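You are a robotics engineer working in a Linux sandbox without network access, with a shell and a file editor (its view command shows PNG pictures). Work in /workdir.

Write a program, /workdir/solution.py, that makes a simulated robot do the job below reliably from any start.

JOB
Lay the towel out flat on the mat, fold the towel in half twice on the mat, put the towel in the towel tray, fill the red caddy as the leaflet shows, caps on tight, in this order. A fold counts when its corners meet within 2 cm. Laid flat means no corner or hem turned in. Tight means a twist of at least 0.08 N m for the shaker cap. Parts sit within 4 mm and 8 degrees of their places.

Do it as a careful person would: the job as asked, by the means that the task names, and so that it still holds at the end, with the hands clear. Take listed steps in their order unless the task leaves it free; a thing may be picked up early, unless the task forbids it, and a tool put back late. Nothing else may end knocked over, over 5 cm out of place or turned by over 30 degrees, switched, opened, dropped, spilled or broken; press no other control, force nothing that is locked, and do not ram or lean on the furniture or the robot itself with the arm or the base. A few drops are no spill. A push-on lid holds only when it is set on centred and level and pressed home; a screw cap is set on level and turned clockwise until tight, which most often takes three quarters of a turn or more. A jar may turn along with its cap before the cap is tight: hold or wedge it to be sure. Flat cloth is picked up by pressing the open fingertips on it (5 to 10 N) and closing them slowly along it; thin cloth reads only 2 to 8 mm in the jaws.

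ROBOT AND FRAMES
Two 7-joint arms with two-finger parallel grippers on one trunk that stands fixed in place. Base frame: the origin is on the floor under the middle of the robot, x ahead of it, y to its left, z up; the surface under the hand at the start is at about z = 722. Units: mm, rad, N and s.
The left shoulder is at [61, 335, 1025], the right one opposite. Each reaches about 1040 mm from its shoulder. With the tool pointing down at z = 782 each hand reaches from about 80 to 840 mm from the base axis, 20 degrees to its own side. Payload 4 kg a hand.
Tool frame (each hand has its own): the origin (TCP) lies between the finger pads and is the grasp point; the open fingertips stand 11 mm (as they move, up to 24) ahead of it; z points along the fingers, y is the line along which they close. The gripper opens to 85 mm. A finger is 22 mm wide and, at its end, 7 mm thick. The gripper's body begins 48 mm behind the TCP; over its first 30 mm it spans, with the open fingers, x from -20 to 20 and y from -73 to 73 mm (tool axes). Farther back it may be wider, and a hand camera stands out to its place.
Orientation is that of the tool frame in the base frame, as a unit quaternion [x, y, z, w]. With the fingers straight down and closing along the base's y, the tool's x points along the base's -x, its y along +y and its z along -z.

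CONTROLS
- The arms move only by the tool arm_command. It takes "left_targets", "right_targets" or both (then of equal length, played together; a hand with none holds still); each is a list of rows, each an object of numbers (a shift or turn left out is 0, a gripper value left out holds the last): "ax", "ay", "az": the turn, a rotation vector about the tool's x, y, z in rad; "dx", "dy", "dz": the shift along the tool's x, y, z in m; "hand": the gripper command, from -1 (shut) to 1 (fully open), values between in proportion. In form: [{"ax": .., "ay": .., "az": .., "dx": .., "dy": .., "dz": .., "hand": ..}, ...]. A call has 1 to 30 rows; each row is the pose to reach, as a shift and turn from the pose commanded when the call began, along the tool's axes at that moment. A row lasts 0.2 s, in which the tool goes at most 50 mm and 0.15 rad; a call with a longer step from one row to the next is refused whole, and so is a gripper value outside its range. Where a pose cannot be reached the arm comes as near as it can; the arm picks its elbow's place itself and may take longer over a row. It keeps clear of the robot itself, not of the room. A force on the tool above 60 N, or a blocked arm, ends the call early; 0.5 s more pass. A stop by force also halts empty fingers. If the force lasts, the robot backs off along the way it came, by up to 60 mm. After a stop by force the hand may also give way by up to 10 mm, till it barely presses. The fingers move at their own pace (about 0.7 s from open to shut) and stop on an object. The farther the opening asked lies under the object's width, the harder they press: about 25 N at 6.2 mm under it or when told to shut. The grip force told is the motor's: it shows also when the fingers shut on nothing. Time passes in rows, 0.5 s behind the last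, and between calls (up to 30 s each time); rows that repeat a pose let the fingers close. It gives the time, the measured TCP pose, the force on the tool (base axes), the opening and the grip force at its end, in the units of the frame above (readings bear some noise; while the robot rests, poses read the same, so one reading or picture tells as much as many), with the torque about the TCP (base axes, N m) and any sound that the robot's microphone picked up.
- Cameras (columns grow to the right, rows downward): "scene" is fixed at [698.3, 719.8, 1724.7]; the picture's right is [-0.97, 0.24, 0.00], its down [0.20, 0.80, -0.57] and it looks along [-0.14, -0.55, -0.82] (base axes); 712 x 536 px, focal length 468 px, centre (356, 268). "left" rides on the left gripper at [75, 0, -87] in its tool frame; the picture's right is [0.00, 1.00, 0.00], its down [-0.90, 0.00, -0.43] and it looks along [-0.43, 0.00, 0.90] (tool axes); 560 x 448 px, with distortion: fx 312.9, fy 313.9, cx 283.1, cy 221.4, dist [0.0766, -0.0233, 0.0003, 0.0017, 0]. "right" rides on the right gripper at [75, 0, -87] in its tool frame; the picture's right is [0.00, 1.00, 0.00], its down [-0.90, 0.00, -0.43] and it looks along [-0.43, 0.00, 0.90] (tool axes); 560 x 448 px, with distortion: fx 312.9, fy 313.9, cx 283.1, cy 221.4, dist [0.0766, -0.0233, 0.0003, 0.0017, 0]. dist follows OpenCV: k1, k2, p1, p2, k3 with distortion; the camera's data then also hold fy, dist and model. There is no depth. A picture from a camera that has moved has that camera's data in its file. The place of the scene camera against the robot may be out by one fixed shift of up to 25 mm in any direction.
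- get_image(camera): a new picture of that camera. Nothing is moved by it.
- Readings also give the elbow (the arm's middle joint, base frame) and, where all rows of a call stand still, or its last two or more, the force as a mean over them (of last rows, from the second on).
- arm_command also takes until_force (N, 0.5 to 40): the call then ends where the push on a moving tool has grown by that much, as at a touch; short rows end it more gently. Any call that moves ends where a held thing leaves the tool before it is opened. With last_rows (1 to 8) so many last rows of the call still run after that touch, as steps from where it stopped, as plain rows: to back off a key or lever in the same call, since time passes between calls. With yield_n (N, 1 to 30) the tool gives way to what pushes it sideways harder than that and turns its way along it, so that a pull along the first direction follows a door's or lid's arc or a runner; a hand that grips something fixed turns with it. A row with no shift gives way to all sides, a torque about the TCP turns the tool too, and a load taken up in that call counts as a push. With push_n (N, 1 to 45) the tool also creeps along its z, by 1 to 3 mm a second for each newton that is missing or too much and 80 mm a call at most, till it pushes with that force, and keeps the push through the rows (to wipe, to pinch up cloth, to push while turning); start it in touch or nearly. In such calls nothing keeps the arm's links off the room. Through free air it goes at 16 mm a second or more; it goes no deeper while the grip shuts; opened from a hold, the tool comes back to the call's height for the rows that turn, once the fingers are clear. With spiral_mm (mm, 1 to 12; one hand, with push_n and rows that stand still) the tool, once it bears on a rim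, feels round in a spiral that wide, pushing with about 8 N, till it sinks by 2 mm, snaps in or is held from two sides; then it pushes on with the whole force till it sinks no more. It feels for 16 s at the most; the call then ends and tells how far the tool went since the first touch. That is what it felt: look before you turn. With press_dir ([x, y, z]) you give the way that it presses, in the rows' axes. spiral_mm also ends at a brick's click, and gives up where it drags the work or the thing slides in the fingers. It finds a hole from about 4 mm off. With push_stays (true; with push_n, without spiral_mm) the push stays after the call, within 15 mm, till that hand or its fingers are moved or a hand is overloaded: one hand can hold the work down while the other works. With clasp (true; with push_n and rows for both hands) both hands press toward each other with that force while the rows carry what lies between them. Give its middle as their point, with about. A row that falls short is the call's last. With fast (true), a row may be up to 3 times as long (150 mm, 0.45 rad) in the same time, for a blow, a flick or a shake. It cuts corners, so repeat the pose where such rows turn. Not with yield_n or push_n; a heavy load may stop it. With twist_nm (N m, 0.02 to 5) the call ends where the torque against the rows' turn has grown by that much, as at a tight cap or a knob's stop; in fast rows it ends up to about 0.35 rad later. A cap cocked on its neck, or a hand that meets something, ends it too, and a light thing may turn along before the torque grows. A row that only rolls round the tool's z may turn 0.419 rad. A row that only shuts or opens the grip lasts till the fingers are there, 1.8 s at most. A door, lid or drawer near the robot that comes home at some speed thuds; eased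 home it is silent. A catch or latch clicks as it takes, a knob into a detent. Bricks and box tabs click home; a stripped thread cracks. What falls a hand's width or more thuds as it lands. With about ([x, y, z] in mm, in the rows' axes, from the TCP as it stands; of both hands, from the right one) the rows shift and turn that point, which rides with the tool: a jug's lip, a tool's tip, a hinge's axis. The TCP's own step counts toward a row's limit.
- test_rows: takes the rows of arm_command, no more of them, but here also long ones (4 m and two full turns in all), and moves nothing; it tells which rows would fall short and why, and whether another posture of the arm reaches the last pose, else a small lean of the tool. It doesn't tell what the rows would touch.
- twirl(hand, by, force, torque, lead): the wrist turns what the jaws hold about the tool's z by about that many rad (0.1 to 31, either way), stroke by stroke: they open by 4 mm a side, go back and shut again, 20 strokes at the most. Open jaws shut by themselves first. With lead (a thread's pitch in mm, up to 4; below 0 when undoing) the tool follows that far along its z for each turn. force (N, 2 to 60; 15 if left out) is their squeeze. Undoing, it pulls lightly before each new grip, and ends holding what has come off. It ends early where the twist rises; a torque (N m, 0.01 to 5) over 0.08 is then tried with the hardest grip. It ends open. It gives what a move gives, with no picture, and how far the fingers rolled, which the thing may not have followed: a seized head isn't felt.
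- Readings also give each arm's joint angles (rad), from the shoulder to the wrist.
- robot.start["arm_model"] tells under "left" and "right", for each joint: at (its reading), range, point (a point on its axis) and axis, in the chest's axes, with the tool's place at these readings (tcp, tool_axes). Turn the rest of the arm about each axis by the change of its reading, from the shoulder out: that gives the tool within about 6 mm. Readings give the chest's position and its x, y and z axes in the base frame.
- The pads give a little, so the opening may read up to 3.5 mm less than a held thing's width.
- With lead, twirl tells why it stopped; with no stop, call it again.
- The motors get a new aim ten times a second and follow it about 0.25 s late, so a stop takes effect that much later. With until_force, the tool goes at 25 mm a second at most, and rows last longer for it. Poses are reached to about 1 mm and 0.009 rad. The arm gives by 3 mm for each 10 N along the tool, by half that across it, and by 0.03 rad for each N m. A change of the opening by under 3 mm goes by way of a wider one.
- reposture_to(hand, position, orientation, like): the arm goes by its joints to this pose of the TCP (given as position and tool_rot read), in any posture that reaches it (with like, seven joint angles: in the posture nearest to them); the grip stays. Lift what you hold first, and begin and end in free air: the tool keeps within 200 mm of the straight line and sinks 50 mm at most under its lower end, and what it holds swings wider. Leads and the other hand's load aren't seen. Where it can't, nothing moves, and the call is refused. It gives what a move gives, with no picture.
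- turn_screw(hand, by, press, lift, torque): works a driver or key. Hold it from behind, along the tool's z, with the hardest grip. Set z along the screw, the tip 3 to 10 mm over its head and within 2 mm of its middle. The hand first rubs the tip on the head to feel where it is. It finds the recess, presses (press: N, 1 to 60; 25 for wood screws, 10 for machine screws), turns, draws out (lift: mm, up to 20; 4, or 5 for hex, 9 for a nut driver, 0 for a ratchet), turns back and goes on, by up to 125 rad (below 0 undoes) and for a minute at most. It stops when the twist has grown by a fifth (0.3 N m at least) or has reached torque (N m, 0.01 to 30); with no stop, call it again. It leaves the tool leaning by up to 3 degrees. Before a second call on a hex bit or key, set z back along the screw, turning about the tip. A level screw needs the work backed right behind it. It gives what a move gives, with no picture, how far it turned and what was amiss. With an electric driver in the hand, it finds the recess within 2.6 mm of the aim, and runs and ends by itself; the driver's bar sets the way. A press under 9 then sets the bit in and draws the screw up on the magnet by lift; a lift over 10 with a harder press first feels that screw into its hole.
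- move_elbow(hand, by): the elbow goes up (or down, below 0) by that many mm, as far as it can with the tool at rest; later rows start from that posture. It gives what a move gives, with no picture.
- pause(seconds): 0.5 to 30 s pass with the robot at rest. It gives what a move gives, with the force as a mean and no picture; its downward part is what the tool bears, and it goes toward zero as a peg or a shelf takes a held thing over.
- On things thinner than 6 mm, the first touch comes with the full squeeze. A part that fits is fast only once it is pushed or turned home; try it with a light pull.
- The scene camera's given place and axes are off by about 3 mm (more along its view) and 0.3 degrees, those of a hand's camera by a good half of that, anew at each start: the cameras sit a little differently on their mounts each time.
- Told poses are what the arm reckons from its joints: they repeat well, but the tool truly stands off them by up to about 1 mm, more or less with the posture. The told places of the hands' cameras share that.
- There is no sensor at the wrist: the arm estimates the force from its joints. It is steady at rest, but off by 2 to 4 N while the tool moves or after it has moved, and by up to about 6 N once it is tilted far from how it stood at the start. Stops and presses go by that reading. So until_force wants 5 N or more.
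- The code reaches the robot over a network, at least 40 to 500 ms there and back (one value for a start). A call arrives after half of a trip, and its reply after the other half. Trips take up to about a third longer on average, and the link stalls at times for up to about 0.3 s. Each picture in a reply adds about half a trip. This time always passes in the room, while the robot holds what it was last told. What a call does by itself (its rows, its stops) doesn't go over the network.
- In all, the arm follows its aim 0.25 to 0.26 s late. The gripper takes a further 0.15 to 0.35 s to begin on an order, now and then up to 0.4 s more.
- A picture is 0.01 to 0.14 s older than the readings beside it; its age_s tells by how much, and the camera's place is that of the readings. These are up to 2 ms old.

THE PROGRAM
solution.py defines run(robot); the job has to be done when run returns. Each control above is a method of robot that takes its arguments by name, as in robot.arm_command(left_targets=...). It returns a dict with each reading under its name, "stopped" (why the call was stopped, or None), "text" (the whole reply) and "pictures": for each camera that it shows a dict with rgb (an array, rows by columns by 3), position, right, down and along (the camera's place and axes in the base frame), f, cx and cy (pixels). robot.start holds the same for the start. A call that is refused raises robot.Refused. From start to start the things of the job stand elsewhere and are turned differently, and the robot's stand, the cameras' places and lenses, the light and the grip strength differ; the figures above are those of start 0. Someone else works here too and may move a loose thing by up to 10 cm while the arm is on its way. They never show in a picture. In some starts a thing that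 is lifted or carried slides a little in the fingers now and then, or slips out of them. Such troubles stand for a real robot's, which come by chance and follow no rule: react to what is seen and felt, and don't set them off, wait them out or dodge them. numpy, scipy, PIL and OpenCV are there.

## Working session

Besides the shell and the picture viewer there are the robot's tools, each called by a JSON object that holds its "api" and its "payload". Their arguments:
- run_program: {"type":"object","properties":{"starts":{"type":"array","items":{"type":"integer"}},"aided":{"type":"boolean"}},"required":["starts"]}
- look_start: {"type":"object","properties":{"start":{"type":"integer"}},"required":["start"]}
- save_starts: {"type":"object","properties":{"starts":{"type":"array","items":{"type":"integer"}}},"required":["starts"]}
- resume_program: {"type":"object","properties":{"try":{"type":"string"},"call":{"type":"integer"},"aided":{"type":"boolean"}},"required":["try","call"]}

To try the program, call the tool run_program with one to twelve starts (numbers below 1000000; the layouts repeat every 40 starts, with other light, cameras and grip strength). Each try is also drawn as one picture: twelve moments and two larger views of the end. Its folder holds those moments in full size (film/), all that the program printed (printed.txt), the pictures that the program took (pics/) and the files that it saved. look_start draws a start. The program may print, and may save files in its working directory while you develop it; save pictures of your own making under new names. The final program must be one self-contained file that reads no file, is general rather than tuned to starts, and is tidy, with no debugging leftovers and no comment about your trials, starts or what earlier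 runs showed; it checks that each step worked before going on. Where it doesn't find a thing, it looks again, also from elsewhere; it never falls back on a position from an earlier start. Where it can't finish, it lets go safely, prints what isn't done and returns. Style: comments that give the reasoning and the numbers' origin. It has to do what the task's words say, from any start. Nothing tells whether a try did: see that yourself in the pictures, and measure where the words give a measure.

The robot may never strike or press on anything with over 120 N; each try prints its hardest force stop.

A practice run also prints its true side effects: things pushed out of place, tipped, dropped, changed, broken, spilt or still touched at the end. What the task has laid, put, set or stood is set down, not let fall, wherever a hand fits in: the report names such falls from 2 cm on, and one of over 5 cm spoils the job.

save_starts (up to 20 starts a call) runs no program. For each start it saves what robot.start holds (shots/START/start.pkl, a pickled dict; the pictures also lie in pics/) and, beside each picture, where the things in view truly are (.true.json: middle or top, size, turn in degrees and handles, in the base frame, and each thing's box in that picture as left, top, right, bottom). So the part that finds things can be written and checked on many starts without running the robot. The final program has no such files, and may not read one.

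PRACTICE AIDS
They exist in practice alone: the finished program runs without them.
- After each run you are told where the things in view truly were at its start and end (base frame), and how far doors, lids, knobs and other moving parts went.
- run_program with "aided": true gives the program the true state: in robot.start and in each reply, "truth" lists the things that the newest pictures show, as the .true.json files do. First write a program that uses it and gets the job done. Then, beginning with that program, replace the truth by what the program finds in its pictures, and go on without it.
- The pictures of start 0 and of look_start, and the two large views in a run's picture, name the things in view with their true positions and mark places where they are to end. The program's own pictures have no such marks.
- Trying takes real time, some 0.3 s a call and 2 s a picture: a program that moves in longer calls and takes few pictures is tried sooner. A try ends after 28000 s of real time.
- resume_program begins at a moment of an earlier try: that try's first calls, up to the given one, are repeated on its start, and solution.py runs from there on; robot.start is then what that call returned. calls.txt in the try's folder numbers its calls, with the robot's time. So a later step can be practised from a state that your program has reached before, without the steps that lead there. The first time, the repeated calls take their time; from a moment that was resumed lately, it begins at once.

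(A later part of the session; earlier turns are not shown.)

```bash
cd /workdir && cat src/b_view.py src/c_table.py
```

```text
class View:
    """One picture with the geometry of its camera."""

    def __init__(self, picture):
        self.rgb = np.asarray(picture["rgb"], np.float32)
        self.origin = vec(*picture["position"])
        axes = np.array([picture[k] for k in ("right", "down", "along")], float)
        u, _, vt = np.linalg.svd(axes)
        self.axes = u @ vt
        self.matrix = np.array([[picture["f"], 0.0, picture["cx"]],
                                [0.0, picture.get("fy", picture["f"]), picture["cy"]], [0.0, 0.0, 1.0]])
        self.dist = np.array(picture.get("dist", np.zeros(5)), float)
        self.height, self.width = self.rgb.shape[:2]
        self.last_row = 420.0       # below this the gripper, or what it holds, is in the way

    def corrected(self, error):
        """The same picture with the camera shifted (mm) and turned (mm at 300 mm) in its own axes."""
        view = copy.copy(self)
        view.origin, view.axes = self.origin + error[:3] @ self.axes, turn(error[3:] / 300.0) @ self.axes
        return view

    def project(self, points):
        """Pixels of base-frame points; points behind the camera land far outside the picture."""
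        local = (np.asarray(points, float) - self.origin) @ self.axes.T
        depth = np.maximum(local[..., 2], 1e-3)
        x, y = np.clip(local[..., 0] / depth, -1.6, 1.6), np.clip(local[..., 1] / depth, -1.6, 1.6)
        k1, k2, p1, p2, k3 = self.dist
        r2 = x * x + y * y
        radial = 1.0 + np.minimum(r2, 1.6) * (k1 + np.minimum(r2, 1.6) * (k2 + np.minimum(r2, 1.6) * k3))
        u = x * radial + 2 * p1 * x * y + p2 * (r2 + 2 * x * x)
        v = y * radial + p1 * (r2 + 2 * y * y) + 2 * p2 * x * y
        return np.stack([u * self.matrix[0, 0] + self.matrix[0, 2],
                         v * self.matrix[1, 1] + self.matrix[1, 2]], -1)

    def rays(self, pixels):
        pixels = np.asarray(pixels, np.float64).reshape(-1, 1, 2)
        flat = cv2.undistortPoints(pixels, self.matrix, self.dist).reshape(-1, 2)
        rays = np.c_[flat, np.ones(len(flat))] @ self.axes
        return rays / np.linalg.norm(rays, axis=1, keepdims=True)

    def on_plane(self, pixels, z):
        rays = self.rays(pixels)
        return self.origin + rays * ((z - self.origin[2]) / np.minimum(rays[:, 2], -1e-3))[:, None]

    def colours(self):
        return colours_of(self.rgb)

    def colours_at(self, points):
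        """The colour in which the picture shows each point, and whether it shows it at all."""
        pixels = self.project(points)
        seen = ~self.hidden(pixels)
        u, v = (np.where(seen, pixels[..., i] + 0.5, 0.0).astype(int) for i in (0, 1))
        return np.where(seen, self.colours[v, u], OTHER_COLOUR), seen

    def hidden(self, pixels):
        """Where a hand's camera sees nothing of the table: past its border or behind the open fingers."""
        u, v = pixels[..., 0], pixels[..., 1]
        fingers = (v > 252.0) & (np.abs(u - self.matrix[0, 2]) > 98.0)
        return (u < 2.0) | (u > self.width - 3.0) | (v < 2.0) | (v > self.last_row) | fingers


def yellowness(rgb):
    """Above 0 on yellow: red and green about equal, and both well over blue. Overexposed yellow pales."""
    r, g, b = rgb[..., 0], rgb[..., 1], rgb[..., 2]
    over_blue = 0.76 * g + 0.8 * np.maximum(g - 215.0, 0.0) - b - 4.0
    return np.minimum(np.minimum(over_blue, 3.0 * (g - 0.66 * r)), 3.0 * (1.16 * r - g))


def contours_of(score, least=30.0):
    """Outer borders of the regions where a picture of scores is above 0, to a third of a pixel,
    the largest first."""
    fine = cv2.resize(cv2.GaussianBlur(score, (0, 0), 0.6), None, fx=3, fy=3, interpolation=cv2.INTER_LINEAR)
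    found = cv2.findContours((fine > 0).astype(np.uint8), cv2.RETR_EXTERNAL, cv2.CHAIN_APPROX_NONE)[0]
    found = sorted((c for c in found if cv2.contourArea(c) > 9 * least), key=cv2.contourArea, reverse=True)
    return [(c[:, 0] - 1.0) / 3.0 for c in found]


def area_of(polygon):
    return 0.5 * float(np.sum(polygon[:, 0] * np.roll(polygon[:, 1], -1) - polygon[:, 1] * np.roll(polygon[:, 0], -1)))


def resampled(polygon, step):
    """A closed line with evenly spaced points, anticlockwise."""
    polygon = ndimage.uniform_filter1d(polygon, 3, axis=0, mode="wrap")
    closed = np.vstack([polygon, polygon[:1]])[::1 if area_of(polygon) > 0 else -1]
    along = np.r_[0.0, np.cumsum(np.linalg.norm(np.diff(closed, axis=0), axis=1))]
    marks = np.arange(0.0, along[-1], step)
    return np.stack([np.interp(marks, along, closed[:, i]) for i in (0, 1)], 1)


def tips_of(line, span, widest):
    """Indices of the outward points of an anticlockwise line whose angle, taken `span` points to
    either side, is under `widest`."""
    before, after = np.roll(line, span, 0) - line, np.roll(line, -span, 0) - line
    angle = np.arctan2(after[:, 0] * before[:, 1] - after[:, 1] * before[:, 0], np.sum(after * before, 1))
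    angle = angle % (2 * np.pi)
    return np.flatnonzero((angle < widest) & (angle == ndimage.minimum_filter1d(angle, span + 1, mode="wrap")))


def fit_line(points):
    """A point and the direction of the line through most of the points; outliers lose their weight."""
    weights = np.ones(len(points))
    for _ in range(6):
        middle = weights @ points / weights.sum()
        along = np.linalg.svd((points - middle) * np.sqrt(weights)[:, None], full_matrices=False)[2][0]
        weights = 1.0 / (1.0 + ((points - middle) @ left_of(along) / 1.5) ** 2)
    return middle, along * np.sign(along @ (points[-1] - points[0]) + 1e-9)


def crossing(a, b):
    """Where two lines, each a point and a direction, cross."""
    return a[0] + a[1] * ((b[0] - a[0]) @ left_of(b[1])) / (a[1] @ left_of(b[1]))


def carve(views, points):
    """Those points that no picture shows beside the towel and all but one show on it. Far things
    that are yellow too shift between the pictures, and so drop out."""
    seen = np.zeros(len(points), int)
    for view in views:
        mask = cv2.dilate((yellowness(cv2.GaussianBlur(view.rgb, (0, 0), 0.8)) > 0).astype(np.uint8), np.ones((3, 3)))
        pixels = view.project(points)
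        u, v = (np.clip(np.round(pixels[:, i]).astype(int), 0, n - 1) for i, n in ((0, view.width), (1, view.height)))
        on = (mask[v, u] > 0) & (np.abs(pixels - np.c_[u, v]).max(1) < 1.0)
        keep = on | view.hidden(pixels)
        points, seen = points[keep], (seen + on)[keep]
    return points[seen >= max(len(views) - 1, min(len(views), 2))]


def grid(low, high, step):
    return np.stack(np.meshgrid(*(np.arange(a, b, step) for a, b in zip(low, high)), indexing="ij"), -1).reshape(-1, len(low))


class Chart:
    """A level window on the table. x grows with the row and y with the column."""

    def __init__(self, low, high, step):
        self.low, self.step = vec(*low), step
        self.xy = np.stack(np.meshgrid(np.arange(low[0], high[0], step), np.arange(low[1], high[1], step),
                                       indexing="ij"), -1)

    def sample(self, view, image, z):
        """A picture's values on the plane at height z, and where that plane is seen."""
        pixels = view.project(np.dstack([self.xy, np.full(self.xy.shape[:2], z)])).astype(np.float32)
        return cv2.remap(image, pixels[..., 0], pixels[..., 1], cv2.INTER_LINEAR), ~view.hidden(pixels)


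def find_mat(views):
    """The middle of the blue mat. Its edges are where the share of blue drops, so things on it don't matter."""
    chart = Chart((150.0, -450.0), (1050.0, 550.0), 3.0)
    blue = np.zeros(chart.xy.shape[:2], bool)
    for view in views:
        r, b = view.rgb[..., 0], view.rgb[..., 2]
        score, seen = chart.sample(view, 0.8 * b - r - 8.0, MAT_Z)
        blue |= seen & (score > 0)
    labels, count = ndimage.label(ndimage.binary_opening(blue, iterations=3))
    if count == 0:
        return None
    blue = labels == 1 + np.argmax(np.bincount(labels.ravel())[1:])
    ends = [np.flatnonzero(blue.sum(axis) > 90.0 / chart.step)[[0, -1]] for axis in (1, 0)]
    ends = chart.low[:, None] + np.array(ends) * chart.step
    return ends.mean(1) if np.all(np.abs(ends[:, 1] - ends[:, 0] - MAT_SIZE) < 40.0) else None


def rim_of(centre, yaw, more=0.0, count=12):
    """Points along each of the four sides of the tray's rim, `more` mm further out."""
    along = np.linspace(-0.85, 0.85, count)
    sides = [np.c_[np.full(count, a), along] for a in (-1, 1)] + [np.c_[along, np.full(count, a)] for a in (-1, 1)]
    return centre + np.array(sides) * (TRAY_SIZE / 2 + more) @ turn(UP * yaw)[:2, :2].T


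def find_tray(view, near):
    """The tray's middle and the heading of its long side, or None. Its rim is lighter than the
    table on all four sides, which no other edge in view is."""
    chart = Chart(near - 330.0, near + 330.0, 1.5)
    light, seen = chart.sample(view, np.log(view.rgb.mean(2) + 10.0), TRAY_TOP)

    def best(centres, yaws, play):
        rim = ndimage.maximum_filter(light, play)
        found = []
        for yaw in yaws:
            on, off = (tuple(np.moveaxis(np.clip((centres[:, None, None] + rim_of(0.0, yaw, more) - chart.low) / chart.step + 0.5,
                                                 0, len(light) - 1).astype(int), -1, 0)) for more in (0.0, play + 4.0))
            sides = np.mean(np.clip(rim[on] - light[off], -0.2, 0.5) * seen[off], 2)
            scores = sides.min(1) + sides.mean(1)
            found.append((scores.max() / 2, centres[scores > scores.max() - 0.02].mean(0), yaw))
        return max(found, key=lambda find: find[0])
    _, centre, yaw = best(grid(near - 150.0, near + 150.0, 6.0), np.arange(-1.57, 1.57, 0.05), 5)
    score, centre, yaw = best(grid(centre - 9.0, centre + 9.0, 1.0), yaw + np.arange(-0.06, 0.061, 0.01), 1)
    return (centre, float(wrap(yaw, np.pi))) if score > 0.12 else None
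```

```bash
cd /workdir && cat src/d_towel.py
```

```text
class Outline:
    """The towel's border on the mat as one picture shows it, with a point every 2 mm."""

    def __init__(self, view, near=None, z=MAT_Z + 2.0):
        lines = [view.on_plane(c, z)[:, :2] for c in contours_of(yellowness(view.rgb), 300.0)]
        lines = [line for line in lines if abs(area_of(line)) > 6000.0
                 and (near is None or np.linalg.norm(line - near, axis=1).min() < 300.0)]
        if not lines:
            raise Failed("the towel isn't in view")
        self.points = resampled(lines[0], 2.0)
        self.cut = view.hidden(view.project(np.c_[self.points, np.full(len(self.points), z)]))
        self.area = area_of(self.points)
        self.middle = self.points.mean(0)

    def tips(self):
        return [i for i in tips_of(self.points, 12, 2.25) if not self.cut[i]]

    def stretch(self, index, first, last):
        """The points from `first` to `last` mm along the border from point `index`; below 0 goes backward."""
        steps = np.arange(first, last, 2.0 * np.sign(last)) / 2.0
        return self.points[(index + steps.astype(int)) % len(self.points)]

    def quad(self):
        """The corners, anticlockwise, at which the lines along the four sides cross."""
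        marks, count = self.corners(), len(self.points)
        lines = []
        for a, b in zip(marks, np.roll(marks, -1)):
            steps = np.arange(a + 6, a + max((b - a) % count - 6, 12)) % count
            lines.append(fit_line(self.points[steps]))
        return np.array([crossing(lines[k - 1], lines[k]) for k in range(4)])

    def corners(self):
        """Indices of the points farthest out toward the corners of the smallest enclosing rectangle,
        anticlockwise."""
        along = heading(np.radians(cv2.minAreaRect(self.points.astype(np.float32))[2]))
        ways = [heading(angle_of(along) + np.pi / 4 + k * np.pi / 2) for k in range(4)]
        return [int(np.argmax(self.points @ way)) for way in ways]


def inward(hand, lean):
    """Fingers swung toward the other arm and a little ahead, the camera outside and below."""
    way = -SIDE[hand] * 1.3
    return tool(way + np.pi, heading(way) * lean)


class Towel:
    """Spreads, folds and carries the towel with both hands."""

    def __init__(self, arms, mat):
        self.arms, self.mat = arms, mat
        # Parts may stand on the mat's left, so the towel's lane runs along the mat's right edge.
        self.lane = mat[1] - MAT_SIZE[1] / 2 + TOWEL[1] / 2 + 20.0
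        self.near = mat[0] - MAT_SIZE[0] / 2 + 15.0
        self.hub = vec(590.0, self.lane)

    def park(self, hand):
        return vec(430.0, self.lane + SIDE[hand] * 380.0, 1080.0), tool(0.0)

    def survey(self, centre, distance, hand="left", z=MAT_Z + 2.0):
        """The whole outline from above."""
        arms = self.arms
        for _ in range(3):
            arms.travel({hand: arms.look_pose(hand, at(centre, z), distance, -np.pi / 2 if hand == "left" else 0.0, 135.0),
                         OTHER[hand]: self.park(OTHER[hand])}, {h: FULL_OPEN for h in HANDS})
            outline = Outline(arms.look(hand), centre, z)
            if not outline.cut.any():
                break
            centre, distance = outline.middle, min(distance + 70.0, 640.0)
        return outline

    def holding(self, hand, tip, yaw, lean=(0.0, 0.0), way=None, room=0.0):
        """The pose with the fingertips at `tip`. The fingers lean further along `way` (else away from
        the shoulder) as far as the reach demands, also `room` mm back along them."""
        kin = self.arms.kin[hand]
        way = unit((tip - kin.shoulder)[:2]) if way is None else way
        for more in sorted(np.arange(-1.3, 1.31, 0.05), key=abs):
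            rot = tool(yaw, lean + way * more)
            if all(kin.reaches(tip - rot[:, 2] * (FINGERTIP + back), rot) for back in (0.0, room)):
                return tip - rot[:, 2] * FINGERTIP, rot
        raise Failed("the %s hand can't reach the towel at %s" % (hand, np.round(tip)))

    def pinching(self, hand, xy, yaw, splay=0.0, z=MAT_Z):
        """The pose for a pinch. The fingers lean only about the line they close along, so that both
        tips meet the mat. A leaning tip, 22 mm wide, touches with its lower edge."""
        pos, rot = self.holding(hand, at(xy, z + 2.0), yaw, heading(yaw) * splay, heading(yaw), 60.0)
        return pos + UP * 11.0 * norm(rot[:2, 2]), rot

    def pinch(self, poses, shifts=None, opening=PINCH_OPENING, push=7.0):
        """Presses open fingertips on the cloth and shuts them slowly. shifts: how a hand moves per mm
        that a finger closes. Returns whether all have cloth."""
        arms, widths = self.arms, np.r_[opening, opening, np.linspace(opening, 0.0, 6), 0.0, 0.0]
        arms.travel({h: (p - r[:, 2] * 55.0, r) for h, (p, r) in poses.items()}, {h: opening for h in poses})
        arms.move_both({h: (p + UP * 10.0, r) for h, (p, r) in poses.items()}, step=25.0)
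        arms.move_both(poses, step=5.0)
        arms.play({h: [(at(p[:2] + (shifts[h] * (opening - w) / 2 if shifts else 0.0), arms.pos(h)[2]), r) for w in widths]
                   for h, (p, r) in poses.items()}, {h: widths for h in poses}, push_n=push)
        return all(self.holds(h) for h in poses)

    def holds(self, hand):
        return self.arms.width(hand) > 0.7      # a single layer reads 1.5 mm, empty jaws 0

    def unpinch(self, shifts, slack=0.0, opening=PINCH_OPENING):
        """The pinch backward: pressing on, the fingers spread the gathered cloth again."""
        arms = self.arms
        widths = np.r_[0.0, 0.0, 0.0, np.linspace(0.0, opening + 4.0, 6), opening + 4.0, opening + 4.0]
        arms.play({h: [(arms.pos(h) + at(shift, 0.0) * w * (0.5 + slack / widths[-1]), arms.pose(h)[1]) for w in widths]
                   for h, shift in shifts.items()}, {h: widths for h in shifts}, push_n=5.0)

    def rise(self, hands, by):
        """Up, and back toward the shoulder where an outstretched arm has no room to go straight up."""
        arms, goals = self.arms, {}
        for hand in hands:
            pos, rot = arms.pose(hand)
            back = at(unit((arms.kin[hand].shoulder - pos)[:2]), 0.0)
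            ends = [pos + UP * by + back * d for d in (0.0, 15.0, 30.0, 60.0, 90.0)]
            goals[hand] = (next((p for p in ends if arms.kin[hand].reaches(p, rot)), ends[-1]), rot)
        arms.move_both(goals)

    def tip(self, hand):
        pos, rot = self.arms.pose(hand)
        return pos + rot[:, 2] * FINGERTIP

    def sweep(self, stations, step=35.0):
        """The hands through stations (each a pose per hand) without a halt, in step."""
        arms, paths = self.arms, {h: [] for h in stations[0]}
        for station in stations:
            starts = {h: path[-1] if path else arms.pose(h) for h, path in paths.items()}
            rows = max(len(arms.line(h, *station[h], step, starts[h])) for h in paths)
            for h in paths:
                paths[h] += arms.line(h, *station[h], step, starts[h], rows)
        return arms.play(paths)

    # From a heap to a towel held by two opposite corners.

    def lift_heap(self, outline):
        """The left hand takes the heap near its rim, since a towel hung by its rim has one clearly
        lowest corner."""
        arms, kin = self.arms, self.arms.kin["left"]
        inner = np.array([p + left_of(unit(q - p)) * 22.0 for p, q in
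                          zip(outline.points, np.roll(outline.points, -4, 0))])
        polygon = outline.points.astype(np.float32)
        inner = inner[[cv2.pointPolygonTest(polygon, tuple(map(float, p)), True) > 19.0 for p in inner]]
        xy = min(inner, key=lambda p: norm(p - kin.shoulder[:2]) + 0.7 * abs(p[1] - outline.middle[1]))
        out = unit(xy - kin.shoulder[:2])
        pos, rot = self.pinching("left", xy, angle_of(out))
        arms.travel({"left": (pos - rot[:, 2] * 130.0, rot)}, {"left": 60.0})
        if not self.pinch({"left": (pos, rot)}, opening=60.0):
            return False
        middle = (xy + outline.middle) / 2
        self.sweep([{"left": self.holding("left", at(p, z), angle_of(out))} for p, z in
                    ((xy, 830.0), (middle, 980.0), ((middle + self.hub) / 2, 1180.0))])
        arms.travel({"left": (at(self.hub, HANG_Z), inward("left", 1.2))})
        return self.holds("left")

    def lowest_point(self, views):
        """The towel's point that is lowest as seen from the line between the cameras: all pictures
        show that same point, so its place is sharp."""
        origin = views[0].origin
        level = at(unit(self.hub - origin[:2]), 0.0)
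        elevation = lambda p: (p[:, 2] - origin[2]) / ((p - origin) @ level)
        points = carve(views, grid(at(self.hub - 150.0, HANG_Z - 540.0), at(self.hub + 150.0, HANG_Z - 100.0), 4.0))
        if len(points) < 200:
            return None
        # Specks that hang free of the towel aren't part of it.
        cells = np.round((points - points.min(0)) / 4.0).astype(int)
        solid = np.zeros(cells.max(0) + 1, bool)
        solid[tuple(cells.T)] = True
        labels = ndimage.label(ndimage.binary_dilation(solid), np.ones((3, 3, 3)))[0][tuple(cells.T)]
        points = points[labels == np.argmax(np.bincount(labels))]
        rough = points[np.argmin(elevation(points))]
        points = carve(views, grid(rough - 21.0, rough + 21.0, 1.5))
        points = points[elevation(points) < elevation(points).min() + 0.008]
        return np.median(points, axis=0)

    def lowest_corner(self, taker, guess):
        """Three pictures from side by side, with the camera a little under the corner."""
        arms, rot = self.arms, inward(taker, 1.5)
        camera_z = guess - 12.0
        for _ in range(3):
            views = []
            for side in (0.0, -70.0, 70.0):
                pos = at(self.hub, camera_z + 69.0) - rot[:, 2] * 190.0 + rot[:, 1] * side
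                arms.travel({taker: (pos, rot)}, {taker: FULL_OPEN})
                views.append(arms.look(taker))
            tip = self.lowest_point(views)
            if tip is None:
                return None
            if -30.0 < tip[2] - camera_z < 45.0:
                break
            camera_z = max(tip[2] - (20.0 if tip[2] > camera_z else 40.0), 900.0)
        return tip

    def take_lowest_corner(self, taker, guess):
        arms = self.arms
        for attempt in range(3):
            tip = self.lowest_corner(taker, guess)
            if tip is None:
                return False
            guess = tip[2]
            rot = inward(taker, 1.5)
            goal = tip + UP * (14.0 + 4.0 * attempt) + rot[:, 2] * 3.0
            arms.play({taker: arms.route(taker, [(goal - rot[:, 2] * 100.0, rot), (goal, rot)], 30.0)})
            arms.grip(taker, 0.0)
            if self.holds(taker):
                return True
            arms.move(taker, goal - rot[:, 2] * 100.0, grip=FULL_OPEN)
        return False

    def find_diagonal(self, holder):
        """Hand over hand to the lowest corner, till the hands hold opposite corners. Those are 500 mm
        apart and the long edge is only 400, so the taut length tells. Returns it, or None."""
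        arms, guess = self.arms, HANG_Z - 335.0

        def level(width):
            return {h: (at(self.hub + vec(-40.0, SIDE[h] * width / 2), 1220.0), inward(h, 0.8)) for h in HANDS}
        for _ in range(6):
            taker = OTHER[holder]
            if not self.take_lowest_corner(taker, guess) or not self.holds(holder):
                return None
            apart = norm(arms.pos("left") - arms.pos("right"))
            # Level first, so that an end which is let go doesn't fall over the other hand.
            arms.move_both(level(max(apart - 15.0, 160.0)))
            if apart > 365.0:
                width = self.tauten(level, 520.0)
                if all(self.holds(h) for h in HANDS) and width > 440.0:
                    return width
            if not self.holds(taker):
                taker, holder = holder, taker
            arms.move_both(level(max(0.6 * apart, 160.0)))
            arms.grip(holder, 60.0)
            arms.travel({holder: (at(self.hub + vec(-60.0, SIDE[holder] * 280.0), 1120.0), inward(holder, 1.2)),
                         taker: (at(self.hub, HANG_Z), inward(taker, 1.2))})
            holder, guess = taker, HANG_Z - 418.0
            if not self.holds(holder):
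                return None
        return None

    def tauten(self, poses, most):
        """Moves the hands apart till the cloth pulls; poses(width) gives their poses. Returns a
        width just short of that."""
        self.arms.move_both(poses(most), step=7.0, until_force=6.0)
        return norm(self.arms.pos("left") - self.arms.pos("right")) - 7.0

    def change_to_edge(self, width):
        """Held by its diagonal, the towel hangs as two triangles. Their tips are drawn out on the
        mat, and the right hand changes to the one that shares a short edge with the left hand's corner."""
        arms = self.arms
        y, x = self.lane - 20.0, max(self.mat[0] - 200.0, 380.0)

        def held(x, left, right):
            return {h: (vec(x, y + SIDE[h] * width / 2, z), inward(h, 0.5)) for h, z in zip(HANDS, (left, right))}
        self.sweep([held(x + 250.0, 1000.0, 1000.0)], 45.0)
        self.sweep([held(x + 215.0, 945.0, 945.0), held(x + 60.0, 850.0, 830.0), held(x, 840.0, 795.0)], 30.0)
        if not all(self.holds(h) for h in HANDS):
            return False
        arms.grip("right", 50.0)
        self.rise(["right"], 130.0)
        # In a 295 x 395 mm towel that corner lies 177 mm along the diagonal and 236 mm off it.
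        expected = vec(x + 160.0, y + width / 2 - 165.0)
        arms.travel({"right": arms.look_pose("right", at(expected, MAT_Z), 300.0, 0.5)}, {"right": FULL_OPEN})
        outline = Outline(arms.look("right"), expected)
        tips = [i for i in outline.tips() if norm(outline.points[i] - expected) < 110.0]
        if not tips:
            return False
        index = max(tips, key=lambda i: outline.points[i] @ vec(0.85, 0.5))
        along = fit_line(outline.stretch(index, 10.0, 70.0))[1]
        pose, shift = self.corner_grasp("right", outline.points[index], along, left_of(along), 1.0)
        if not self.pinch({"right": pose}, {"right": shift}):
            return False
        arms.move("right", (arms.pos("right") + arms.pos("left")) / 2 + vec(40.0, -70.0, 60.0))
        return True

    def corner_frame(self, along, inside):
        """The way in which the fingers close at a corner."""
        return along * np.cos(self.phi) + inside * np.sin(self.phi)

    def corner_yaw(self, hand, way):
        across = left_of(self.corner_frame(vec(0.0, -SIDE[hand]), vec(-way, 0.0)))
        return angle_of(across * np.sign(across @ vec(1.0, -0.3)))

    def corner_grasp(self, hand, tip, along, inside, way):
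        """A pinch beside a corner. The inner finger stays put while the outer one gathers the corner,
        so the edge between the hands isn't strained."""
        close = self.corner_frame(along, inside)
        xy = tip + (along + inside) * 13.0 + close * (PINCH_OPENING / 2 - 4.0)
        return self.pinching(hand, xy, self.corner_yaw(hand, way) + angle_of(along * -SIDE[hand]) - np.pi / 2), close

    # Laying it flat.

    def draw_flat(self, way, width, clamped=()):
        """Hangs the towel by the held short edge and draws it over the mat, away from the robot
        (way 1) or toward it (-1): the held edge leads, and the drag straightens the rest."""
        arms = self.arms
        yaws = {h: 1.4 if h in clamped else self.corner_yaw(h, way) for h in HANDS}
        out = {h: -self.corner_frame(vec(0.0, -SIDE[h]), vec(-way, 0.0)) for h in HANDS}

        def held(x, z, width, over=0.0):
            tips = {h: at(vec(x, self.lane + SIDE[h] * width / 2) + out[h] * over, MAT_Z + z) for h in HANDS}
            return {h: self.holding(h, tips[h], yaws[h], vec(0.3, 0.0)) if z > 100.0 else
                    self.holding(h, tips[h], yaws[h], way=None if h in clamped else heading(yaws[h])) for h in HANDS}
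        inset = 13.0 + 46.0 * np.sin(self.phi)
        end = self.near + (TOWEL[0] - inset if way > 0 else inset)
        end = max(end, 700.0 if way > 0 else 330.0)     # the drag must keep clear of the trunk
        middle, hang = float(np.clip(end - way * 400.0, 380.0, 620.0)), TOWEL[0] + 13.0 - inset
        self.sweep([held(middle, 250.0, width - 12.0), held(middle, hang + 35.0, width - 12.0)], 45.0)
        width = self.tauten(lambda w: held(middle, hang + 35.0, w), 320.0)
        if not all(self.holds(h) for h in HANDS):
            return False
        self.hook("hang", width)
        land = end - way * self.drag
        self.sweep([held(land - way * (hang + 60.0 - self.drag), hang + 5.0, width)], 30.0)
        self.sweep([held(land - way * (hang - 5.0 - self.drag), hang - 90.0, width), held(land - way * 70.0, 55.0, width),
                    held(land, 26.0, width)], 30.0)
        self.sweep([held(land, 13.0, width, -0.4 * self.sweep_in), held(land, 3.0, width, -self.sweep_in)], 8.0)
        self.hook("landed", width)
        for hand in clamped:
            arms.grip(hand, 50.0)
        free = [h for h in HANDS if h not in clamped]
        self.unpinch({h: out[h] for h in free}, self.sweep_in + 3.0)
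        if self.drag:
            arms.play({h: arms.line(h, arms.pos(h) + vec(way * self.drag, 0.0, 0.0), step=20.0) for h in free}, push_n=5.0)
        self.rise(HANDS, 110.0)
        return True

    def take_edge(self, right, left, way):
        """Pinches both corners of a short edge."""
        along = unit(left - right)
        inside = left_of(along) * way
        grasps = {"right": self.corner_grasp("right", right, along, inside, way),
                  "left": self.corner_grasp("left", left, -along, inside, way)}
        if not self.pinch({h: g[0] for h, g in grasps.items()}, {h: g[1] for h, g in grasps.items()}):
            return False
        self.rise(HANDS, 120.0)
        return True

    # Folding.

    def lift_middle(self, ends, opening, inset, splay, push):
        """Each hand pinches one end of the fold line, which raises that as a ridge. Lifted, the two
        halves hang side by side and their corners meet by themselves."""
        out = {h: unit(ends[h] - ends[OTHER[h]]) for h in HANDS}
        return self.pinch({h: self.pinching(h, ends[h] - out[h] * inset, angle_of(out[h]), -splay) for h in HANDS},
                          opening=opening, push=push)

    def lay_down(self, end, way, hang, lean, floor=MAT_Z, drag=45.0, clear=0.0):
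        """Lifts the held edge till the towel hangs `hang` mm long, and lays it down traveling along
        `way`, so that the middle between the fingertips ends at `end`."""
        arms = self.arms
        centre = (self.tip("left") + self.tip("right"))[:2] / 2
        half = self.tip("left")[:2] - centre
        spin = wrap(angle_of(left_of(way)) - angle_of(half), np.pi)
        grasps = {h: yaw_and_lean(arms.pose(h)[1]) for h in HANDS}

        def station(xy, z, share=1.0, tilt=0.0):
            spun = turn(UP * spin * share)[:2, :2]
            return {h: self.holding(h, at(xy + spun @ half * SIDE[h], z), yaw + spin * share, spun @ splay - way * tilt)
                    for h, (yaw, splay) in grasps.items()}
        top = floor + hang + 10.0
        self.sweep([station(centre, top + 10.0 + clear, 0.0)], 30.0)
        self.hook("hanging", 0)
        first = end - way * (hang + drag)
        self.sweep([station((centre + first) / 2, top + 30.0 + clear, 0.5), station(first, top + 15.0 + clear)], 30.0)
        self.sweep([station(first + way * 10.0, top - 10.0), station(first + way * (drag + 5.0), top - 55.0, tilt=0.3 * lean),
                    station(end - way * 55.0, floor + 45.0, tilt=0.8 * lean), station(end, floor + 14.0, tilt=lean)], 25.0)
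        self.hook("laid", 0)

    def release(self, way, opening=26.0):
        """Opens a little and backs off along the fingers, so that the fold slides off them."""
        arms = self.arms
        arms.grip(HANDS, opening)
        arms.move_both({h: (arms.pos(h) - arms.pose(h)[1][:, 2] * 30.0 + at(way * 20.0, 10.0), arms.pose(h)[1]) for h in HANDS}, step=20.0)
        self.rise(HANDS, 80.0)
```

```bash
cd /workdir && cat dev/dbg.py dev/tdbg.py dev/e11.py dev/e12.py dev/e13.py dev/lib.py dev/t4.py dev/sum.sh dev/mk.sh dev/show.py
```

```text
import time as _time
_play=Arms.play
_T0=_time.time()
_LOG=open('log.txt','w')
TRUTH={}
def log(*a):
    print(*a,file=_LOG,flush=True)
def R0(v): return np.round(np.asarray(v,float)).astype(int).tolist()
def R1(v): return np.round(np.asarray(v,float),1).tolist()
_N=[0]
def _dplay(self,paths,grips=None,**o):
    ok=_play(self,paths,grips,**o)
    s=' '.join('%s %s>%s w%.1f F%s'%(h[0],R0(p[-1][0]),R0(self.last[h+'_position']),self.width(h),R0(self.last[h+'_contact_force'])) for h,p in paths.items())
    ex=[l for l in self.last['text'].split('\n') if ':' not in l[:30] or 'sound' in l or 'heard' in l or 'stopped' in l]
    ex=[l.replace('approached as far as the arm can','')[:200] for l in ex if 'joints allow' not in l]
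    log('  [%.0f|%.0f] n%d'%(self.last['time'],_time.time()-_T0,max(len(p) for p in paths.values())),s.replace(', ',','),o or '',ex or '')
    return ok
Arms.play=_dplay
def _dpic(self,camera):
    r=self.robot.get_image(camera=camera)
    for t in r.get('truth') or []: TRUTH[t['name']]=t
    t=truth_of(r,'towel'); _N[0]+=1
    log('  pic',_N[0],camera,*(['T',str(R0(t['own_corners'])).replace(', ',','),t['lies_open'],t['top_z']] if t and _TOWEL[0] else []))
    return r['pictures'][camera]
_TOWEL=[True]
Arms.picture=_dpic
_rep=Arms.reposture
def _drep(self,hand,pos,rot):
    q=self.last[hand+'_joint angles']; ok=_rep(self,hand,pos,rot); log('  reposture',hand,R0(pos),q,'>',self.last[hand+'_joint angles'],ok); return ok
Arms.reposture=_drep
def truth_of(rep,name):
    for t in rep.get('truth') or []:
        if t['name']==name: return t
def _short(r):
    if isinstance(r,np.ndarray): return R1(r) if r.size<13 else 'array%s'%(r.shape,)
    if isinstance(r,float): return round(r,2)
    if isinstance(r,(list,tuple)): return [_short(x) for x in r][:8]
    if isinstance(r,dict): return {k:_short(v) for k,v in r.items()}
    if isinstance(r,(bool,int,str,np.bool_,type(None))): return r
    return getattr(r,'name',type(r).__name__)
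def trace(cls,*names):
    for n in names:
        def mk(f,n):
            def g(self,*a,**k):
                log('>',n,*[_short(x) for x in a if not callable(x)])
                r=f(self,*a,**k); log('<',n,_short(r)); return r
            return g
        setattr(cls,n,mk(getattr(cls,n),n))
import traceback
trace(Towel,'lift_heap','lowest_corner','find_diagonal','tauten','change_to_edge','draw_flat','take_edge','lift_middle')
trace(Kit,'set_aside','calibrate')
def own(): return np.array(TRUTH['towel']['own_corners'])
STATE={}
def hook(self,what,val):
    log('@',what,val)
    if what in('hang',): return
    self.arms.picture('right')
    if what=='hanging':
        C=own(); log('R  hang dz',R0([C[t,2]-C[b,2] for t,b in STATE['pairs']]),'w',[self.arms.width(h) for h in HANDS])
    if what=='laid': offsets('  laid')
    if what=='landed': self.arms.picture('left')
Towel.hook=hook
def offsets(name):
    C=own(); d=[norm(C[i]-C[j]) for i in range(4) for j in range(i)]
    log('R',name,[R0((C[t]-C[b])[:2]) for t,b in STATE['pairs']],'max',round(sorted(d)[1] if len(STATE['pairs'])==2 else max(d)),'open',TRUTH['towel']['lies_open'],'top',round(TRUTH['towel']['top_z']-722))
def flatness(o,tag):
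    Q=o.quad(); gaps=[np.linalg.norm(o.points-q,axis=1).min() for q in Q]; sides=np.linalg.norm(Q-np.roll(Q,1,0),axis=1); C=own()
    log('R flat',tag,R0(gaps),R0(sorted(sides)),round(o.area/120000,3),TRUTH['towel']['lies_open'],round(TRUTH['towel']['top_z']-722),'err',R0([np.linalg.norm(Q-c[:2],axis=1).min() for c in C]))
    return max(gaps)<9 and sorted(sides)[0]>280 and sorted(sides)[2]>375 and o.area>0.915*120000
def side_of(Q,way):
    k=max(range(4),key=lambda k:-left_of(unit(Q[(k+1)%4]-Q[k]))@way); return Q[k],Q[(k+1)%4]
X,Y=vec(1,0),vec(0,1)
def setup(robot):
    A=Arms(robot); views=[]
    for x in (420,720):
        A.travel({'left':A.look_pose('left',vec(x,330,MAT_Z),540,0.0),'right':A.look_pose('right',vec(x,-170,MAT_Z),540,0.0)})
        views+=[A.look(h) for h in HANDS]
    mat=find_mat(views); T=Towel(A,mat); K=Kit(A,mat)
    K.caddy=find_caddy(views)
    A.travel({'right':T.park('right')})
    if K.caddy is None: K.scan()
    if K.caddy is not None: K.calibrate()
    return A,T,K,Outline(views[2],z=735.0).middle
def run(robot):
    try: body(robot)
    except Exception: log('R EXC',traceback.format_exc()[-300:].replace('\n','|'))
def resumed(robot):
    s=dict(robot.start); s.update(robot.pause(seconds=0.5)); s['pictures']={}
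    for h in HANDS+('scene',):
        r=robot.get_image(camera=h); s['pictures'][h]=r['pictures'][h]
        for t in r.get('truth') or []: TRUTH[t['name']]=t
    robot.start=s; A=Arms(robot); return A,Towel(A,vec(*TRUTH['mat']['top'][:2]))
def pairs2():
    C=own(); i=np.argsort(C[:,1]); r=sorted(i[:2],key=lambda k:C[k,2]); l=sorted(i[2:],key=lambda k:C[k,2])
    STATE['pairs']=[(l[0],r[1]),(r[0],r[1]),(l[1],r[1])]
def mid(Q,w): return np.mean(side_of(Q,w),0)
def fold2(T,Q,push=18,op=60,inset=26,splay=0.22,lean=0.6):
    pairs2()
    if not T.lift_middle({'left':mid(Q,-X),'right':mid(Q,X)},op,inset,splay,push): return
    T.lay_down(vec(Q[:,0].mean(),T.mat[1]-115),-Y,140,lean); T.release(-Y)
    o=T.survey(vec(Q[:,0].mean(),T.mat[1]-45),380); Q=o.quad(); offsets('fold2'); log('R  sides',R0(np.linalg.norm(Q-np.roll(Q,1,0),axis=1)))
    return Q
def transfer(T,Q,op=84,depth=28,push=8,splay=0.6,lean=0.0):
    A=T.arms
    a,b=side_of(Q,-X); u=unit(b-a); n=left_of(u)
    diag={'right':unit(n-u),'left':unit(n+u)}; c={'left':a,'right':b-u*6}
    for h in HANDS:
        pose=T.pinching(h,c[h]+diag[h]*depth,angle_of(diag[h]))
        A.travel({h:(pose[0]+UP*55,pose[1])}); A.picture(h)
        if not T.pinch({h:pose},None,op,push): return
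        A.picture(h)
        A.move(h,*T.holding(h,T.tip(h)+UP*8+at(u,0)*SIDE[h]*3,angle_of(diag[h]),diag[h]*splay))
    log('R  w',[A.width(h) for h in HANDS])
    tray=T.mat+vec(-90,-395)
    T.lay_down(tray-X*80,-X,180,lean,floor=724,drag=25,clear=20); A.picture('scene'); T.release(-X,50)
    T.survey(tray,400,'right'); offsets('tray')
VARIANTS=[(0.0,12.0,0.0),(np.pi/2,15.0,0.0),(np.pi/4,12.0,0.0),(0.0,12.0,60.0)]
def body(robot):
    A,T,K,heap=setup(robot)
    seed=int(robot.start['pictures']['scene']['position'][0]*10); log('R seed',seed%4,R0(T.mat))
    def use(v): T.phi,T.sweep_in,T.drag=VARIANTS[v]
    A.travel({'left':A.look_pose('left',at(heap,735),420)})
    if not T.lift_heap(Outline(A.look('left'),z=735.0)): return
    w=T.find_diagonal('left'); v=seed%3; use(v)
    if not w or not T.change_to_edge(w): return
    if not T.draw_flat(1,170,['left']): return
    way=-1; centre=vec(max(T.near+197,520),T.lane)
    o=T.survey(centre,480); ok=flatness(o,'first%d'%v)
    for k in range(6):
        if k>=3 and ok: break
        v=(seed+k)%4; use(v)
        C=o.points[o.corners()]; i=np.argsort(-way*C[:,0])[:2]; r,l=C[i][np.argsort(C[i,1])]
        if not T.take_edge(r,l,way): return
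        if not T.draw_flat(way,norm(T.tip('left')-T.tip('right'))): return
        o=T.survey(centre,480); ok=flatness(o,'v%d w%d'%(v,way)); way=-way
    Q=o.quad(); C=own(); far=np.argsort(-C[:,0])[:2]; near=np.argsort(C[:,0])[:2]
    far=far[np.argsort(-C[far,1])]; near=near[np.argsort(-C[near,1])]
    STATE['pairs']=[(far[0],near[0]),(far[1],near[1])]
    lean=(0.5,0.8)[seed%2]; log('R lean',lean)
    if not T.lift_middle(np.mean(side_of(Q,Y),0),np.mean(side_of(Q,-Y),0),50.0,0.0): return
    T.lay_down(HANDS,vec(450,T.lane),190,wrap(np.pi/2-angle_of(T.tip('left')-T.tip('right'))),lean); T.release(HANDS)
    o=T.survey(vec(550,T.lane),380); Q=o.quad(); offsets('fold1'); log('R  sides',R0(np.linalg.norm(Q-np.roll(Q,1,0),axis=1)))
    STATE['pairs']=[(near[0],near[1]),(far[0],near[1]),(far[1],near[1])]
    if not T.lift_middle(np.mean(side_of(Q,-X),0),np.mean(side_of(Q,X),0),60.0,0.0): return
    T.lay_down(HANDS,vec(470,T.lane),140,wrap(np.pi/2-angle_of(T.tip('left')-T.tip('right'))),lean); T.release(HANDS)
    o=T.survey(vec(545,T.lane),320); Q=o.quad(); offsets('fold2'); log('R  sides',R0(np.linalg.norm(Q-np.roll(Q,1,0),axis=1)))
    a,b=side_of(Q,Y); n=left_of(unit(b-a)); inset=(9.0,-6.0)[seed//2%2]; log('R inset',inset)
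    A.travel({'left':T.park('left')})
    if not T.pinch({'right':T.pinching('right',(a+b)/2+n*(30+inset),angle_of(left_of(n)))},{'right':n},60.0): return
    tray=T.mat+vec(-90,-395); spin=wrap(np.pi-angle_of(-n))
    T.lay_down(['right'],tray-X*55,160,spin,0.0,floor=726,drag=20)
    A.move('right',A.pos('right')-UP*5+vec(10,0,0)); T.unpinch({'right':-X},10,60); T.rise(['right'],100)
    T.survey(tray,350,'right'); offsets('tray')
def body(robot):
    A,T=resumed(robot); pairs2(); STATE['pairs']=[(0,1),(2,1),(3,1)]
    transfer(T,Outline(A.look('left')).quad())
def body(robot):
    A,T=resumed(robot); pairs2()
    k=int(open('/workdir/dev/counter.txt').read()); open('/workdir/dev/counter.txt','w').write(str(k+1))
    lean=(0.0,0.35)[k]; way=-Y
    T.lay_down(vec(534,T.mat[1]-95),way,140,lean)
    for z,d in ((8,12),(4,12),(4,15)):
        A.move_both({h:(A.pos(h)+at(way*d,722+z+2.4-T.tip(h)[2]),A.pose(h)[1]) for h in HANDS},step=8); A.picture('right'); offsets('  low %d'%z)
    widths=np.linspace(0,44,5)
    A.play({h:[(A.pos(h)+at(way*w/2,w/10),A.pose(h)[1]) for w in widths] for h in HANDS},{h:widths for h in HANDS}); A.picture('right'); offsets('  open')
    T.rise(HANDS,90); T.survey(vec(534,T.mat[1]-55),380); offsets('fold2')
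import sys,glob,json,os,re;sys.path.insert(0,'/workdir/dev')
exec(''.join(open(f).read() for f in sorted(glob.glob('/workdir/src/[a-y]_*.py'))))
from truth import truth,start,ITEMS
from mont import mont
def pics(run): return [f for f in sorted(glob.glob(f'/workdir/runs/{run}/pics/*.png')) if not os.path.basename(f).startswith('000')]
def load(f):
    p=json.load(open(f[:-4]+'.json')); p['rgb']=cv2.imread(f)[...,::-1]; return View(p)
def bgr(v): return np.ascontiguousarray(v.rgb[...,::-1].astype(np.uint8))
def dot(im,p,c=(0,0,255),r=4): cv2.circle(im,(int(round(p[0])),int(round(p[1]))),r,c,1)
def R0(v): return np.round(np.asarray(v,float)).astype(int).tolist()
def R1(v): return np.round(np.asarray(v,float),1).tolist()
def logpics(run):
    """[(file, truth corners or None, previous log line)]"""
    L=open(f'/workdir/runs/{run}/log.txt').read().split('\n'); fs=pics(run); out=[]
    for i,l in enumerate(L):
        if l.startswith('  pic'):
            m=re.search(r'T (\[\[.*\]\])',l); out.append([None,np.array(eval(m.group(1)),float) if m else None,L[i-1]])
    for o,f in zip(out,fs[-len(out):]): o[0]=f
    return out
def dataset(n='019'):
    out={}
    for d in sorted(glob.glob(f'/workdir/runs/{n}_*')):
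        run=d.split('/')[-1]; M=json.load(open(d+'/meta.json')); fs=pics(run)[-len(M['meta']):]
        out[int(run.split('start')[1])]=([dict(m,file=f) for m,f in zip(M['meta'],fs)],M['truth'])
    return out
def before(run,key,n=1):
    """files of the n pictures taken last before each log line matching key"""
    L=open(f'/workdir/runs/{run}/log.txt').read().split('\n'); fs=pics(run); tot=sum(l.startswith('  pic') for l in L); fs=fs[-tot:]; k=-1; out=[]
    for l in L:
        if l.startswith('  pic'): k+=1
        if re.search(key,l): out+=fs[max(k-n+1,0):k+1]
    return out
def runs(n): return [d.split('/')[-1] for d in sorted(glob.glob(f'/workdir/runs/{n}_*'))]
PAL=np.array([(0,0,0),(255,255,255),(0,0,255),(0,128,255),(0,255,255),(0,200,0),(180,180,0),(255,60,0),(200,0,150)],np.uint8)
from lib import *
import time
for r in runs('022')+runs('019'):
    st=int(r.split('start')[1]); t=json.load(open(glob.glob(f'/workdir/shots/{st%40}/pics/*scene*.true.json')[0]))['things']
    tr=vec(*[x for x in t if x['name']=='tray'][0]['top'][:2]); out=[]
    for f in [f for f in pics(r) if 'right' in f][:2]:
        v=load(f); ok=(~v.hidden(v.project(np.c_[rim_of(tr,0,10).reshape(-1,2),np.full(48,746)]))).mean(); t0=time.time()
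        x=find_tray(v,tr+(40,-30)); out.append((round(ok,1),x and (R0(x[0]-tr),round(x[1],2))))
    print(r,out,round(time.time()-t0,1))
print(find_tray(load('/workdir/runs/031_start0/pics/230_right.png'),vec(560,-390)),find_tray(load('/workdir/runs/032_start0/pics/236_right.png'),vec(560,-390)))
cd /workdir; date; n=${2:-$(ls runs | tail -1 | cut -d_ -f1)}; for d in runs/${n}_*; do echo "== ${d#runs/} $(grep -o '^  \[[0-9|]*\]' $d/log.txt | tail -1) $(grep -c reposture $d/log.txt)rp $(grep -c 'out of reach' $d/log.txt)oor"; grep -E "${1:-^R}" $d/log.txt | cut -c1-${3:-150} | sed 's/, /,/g'; done
cd /workdir; cat src/[a-y]_*.py dev/dbg.py "$@" > solution.py; python3 -m py_compile solution.py && echo built
import sys,glob,os;sys.path.insert(0,'/workdir/dev')
from mont import *
# usage: show.py out cols scale  rundir:sel ...   sel = python slice on pictures after 000, optional cam prefix
out,cols,sc=sys.argv[1],int(sys.argv[2]),float(sys.argv[3])
ims=[];lab=[]
for a in sys.argv[4:]:
    d,_,sel=a.partition('@')
    fs=[f for f in sorted(glob.glob(f'/workdir/runs/{d}/pics/*.png')) if not os.path.basename(f).startswith('000')]
    if sel:
        if sel[0]=='#': 
            want=sel[1:].split(','); fs=[f for w in want for f in fs if int(os.path.basename(f).split('_')[0])==int(w)]
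        elif sel[0] in 'lrs': 
            fs=[f for f in fs if os.path.basename(f).split('_')[1][0]==sel[0]]; sel=sel[1:]
        if sel and sel[0]!='#': fs=eval(f'fs[{sel}]') if ':' in sel else [fs[int(i)] for i in sel.split(',')]
    for f in fs:
        i=cv2.imread(f)
        if i.shape[1]!=560: i=cv2.resize(i,(560,422),interpolation=cv2.INTER_AREA)
        ims.append(i);lab.append(f.split('/')[-3][4:]+' '+os.path.basename(f)[:-4])
mont(ims,cols,'/workdir/dev/'+out,sc,lab)
```

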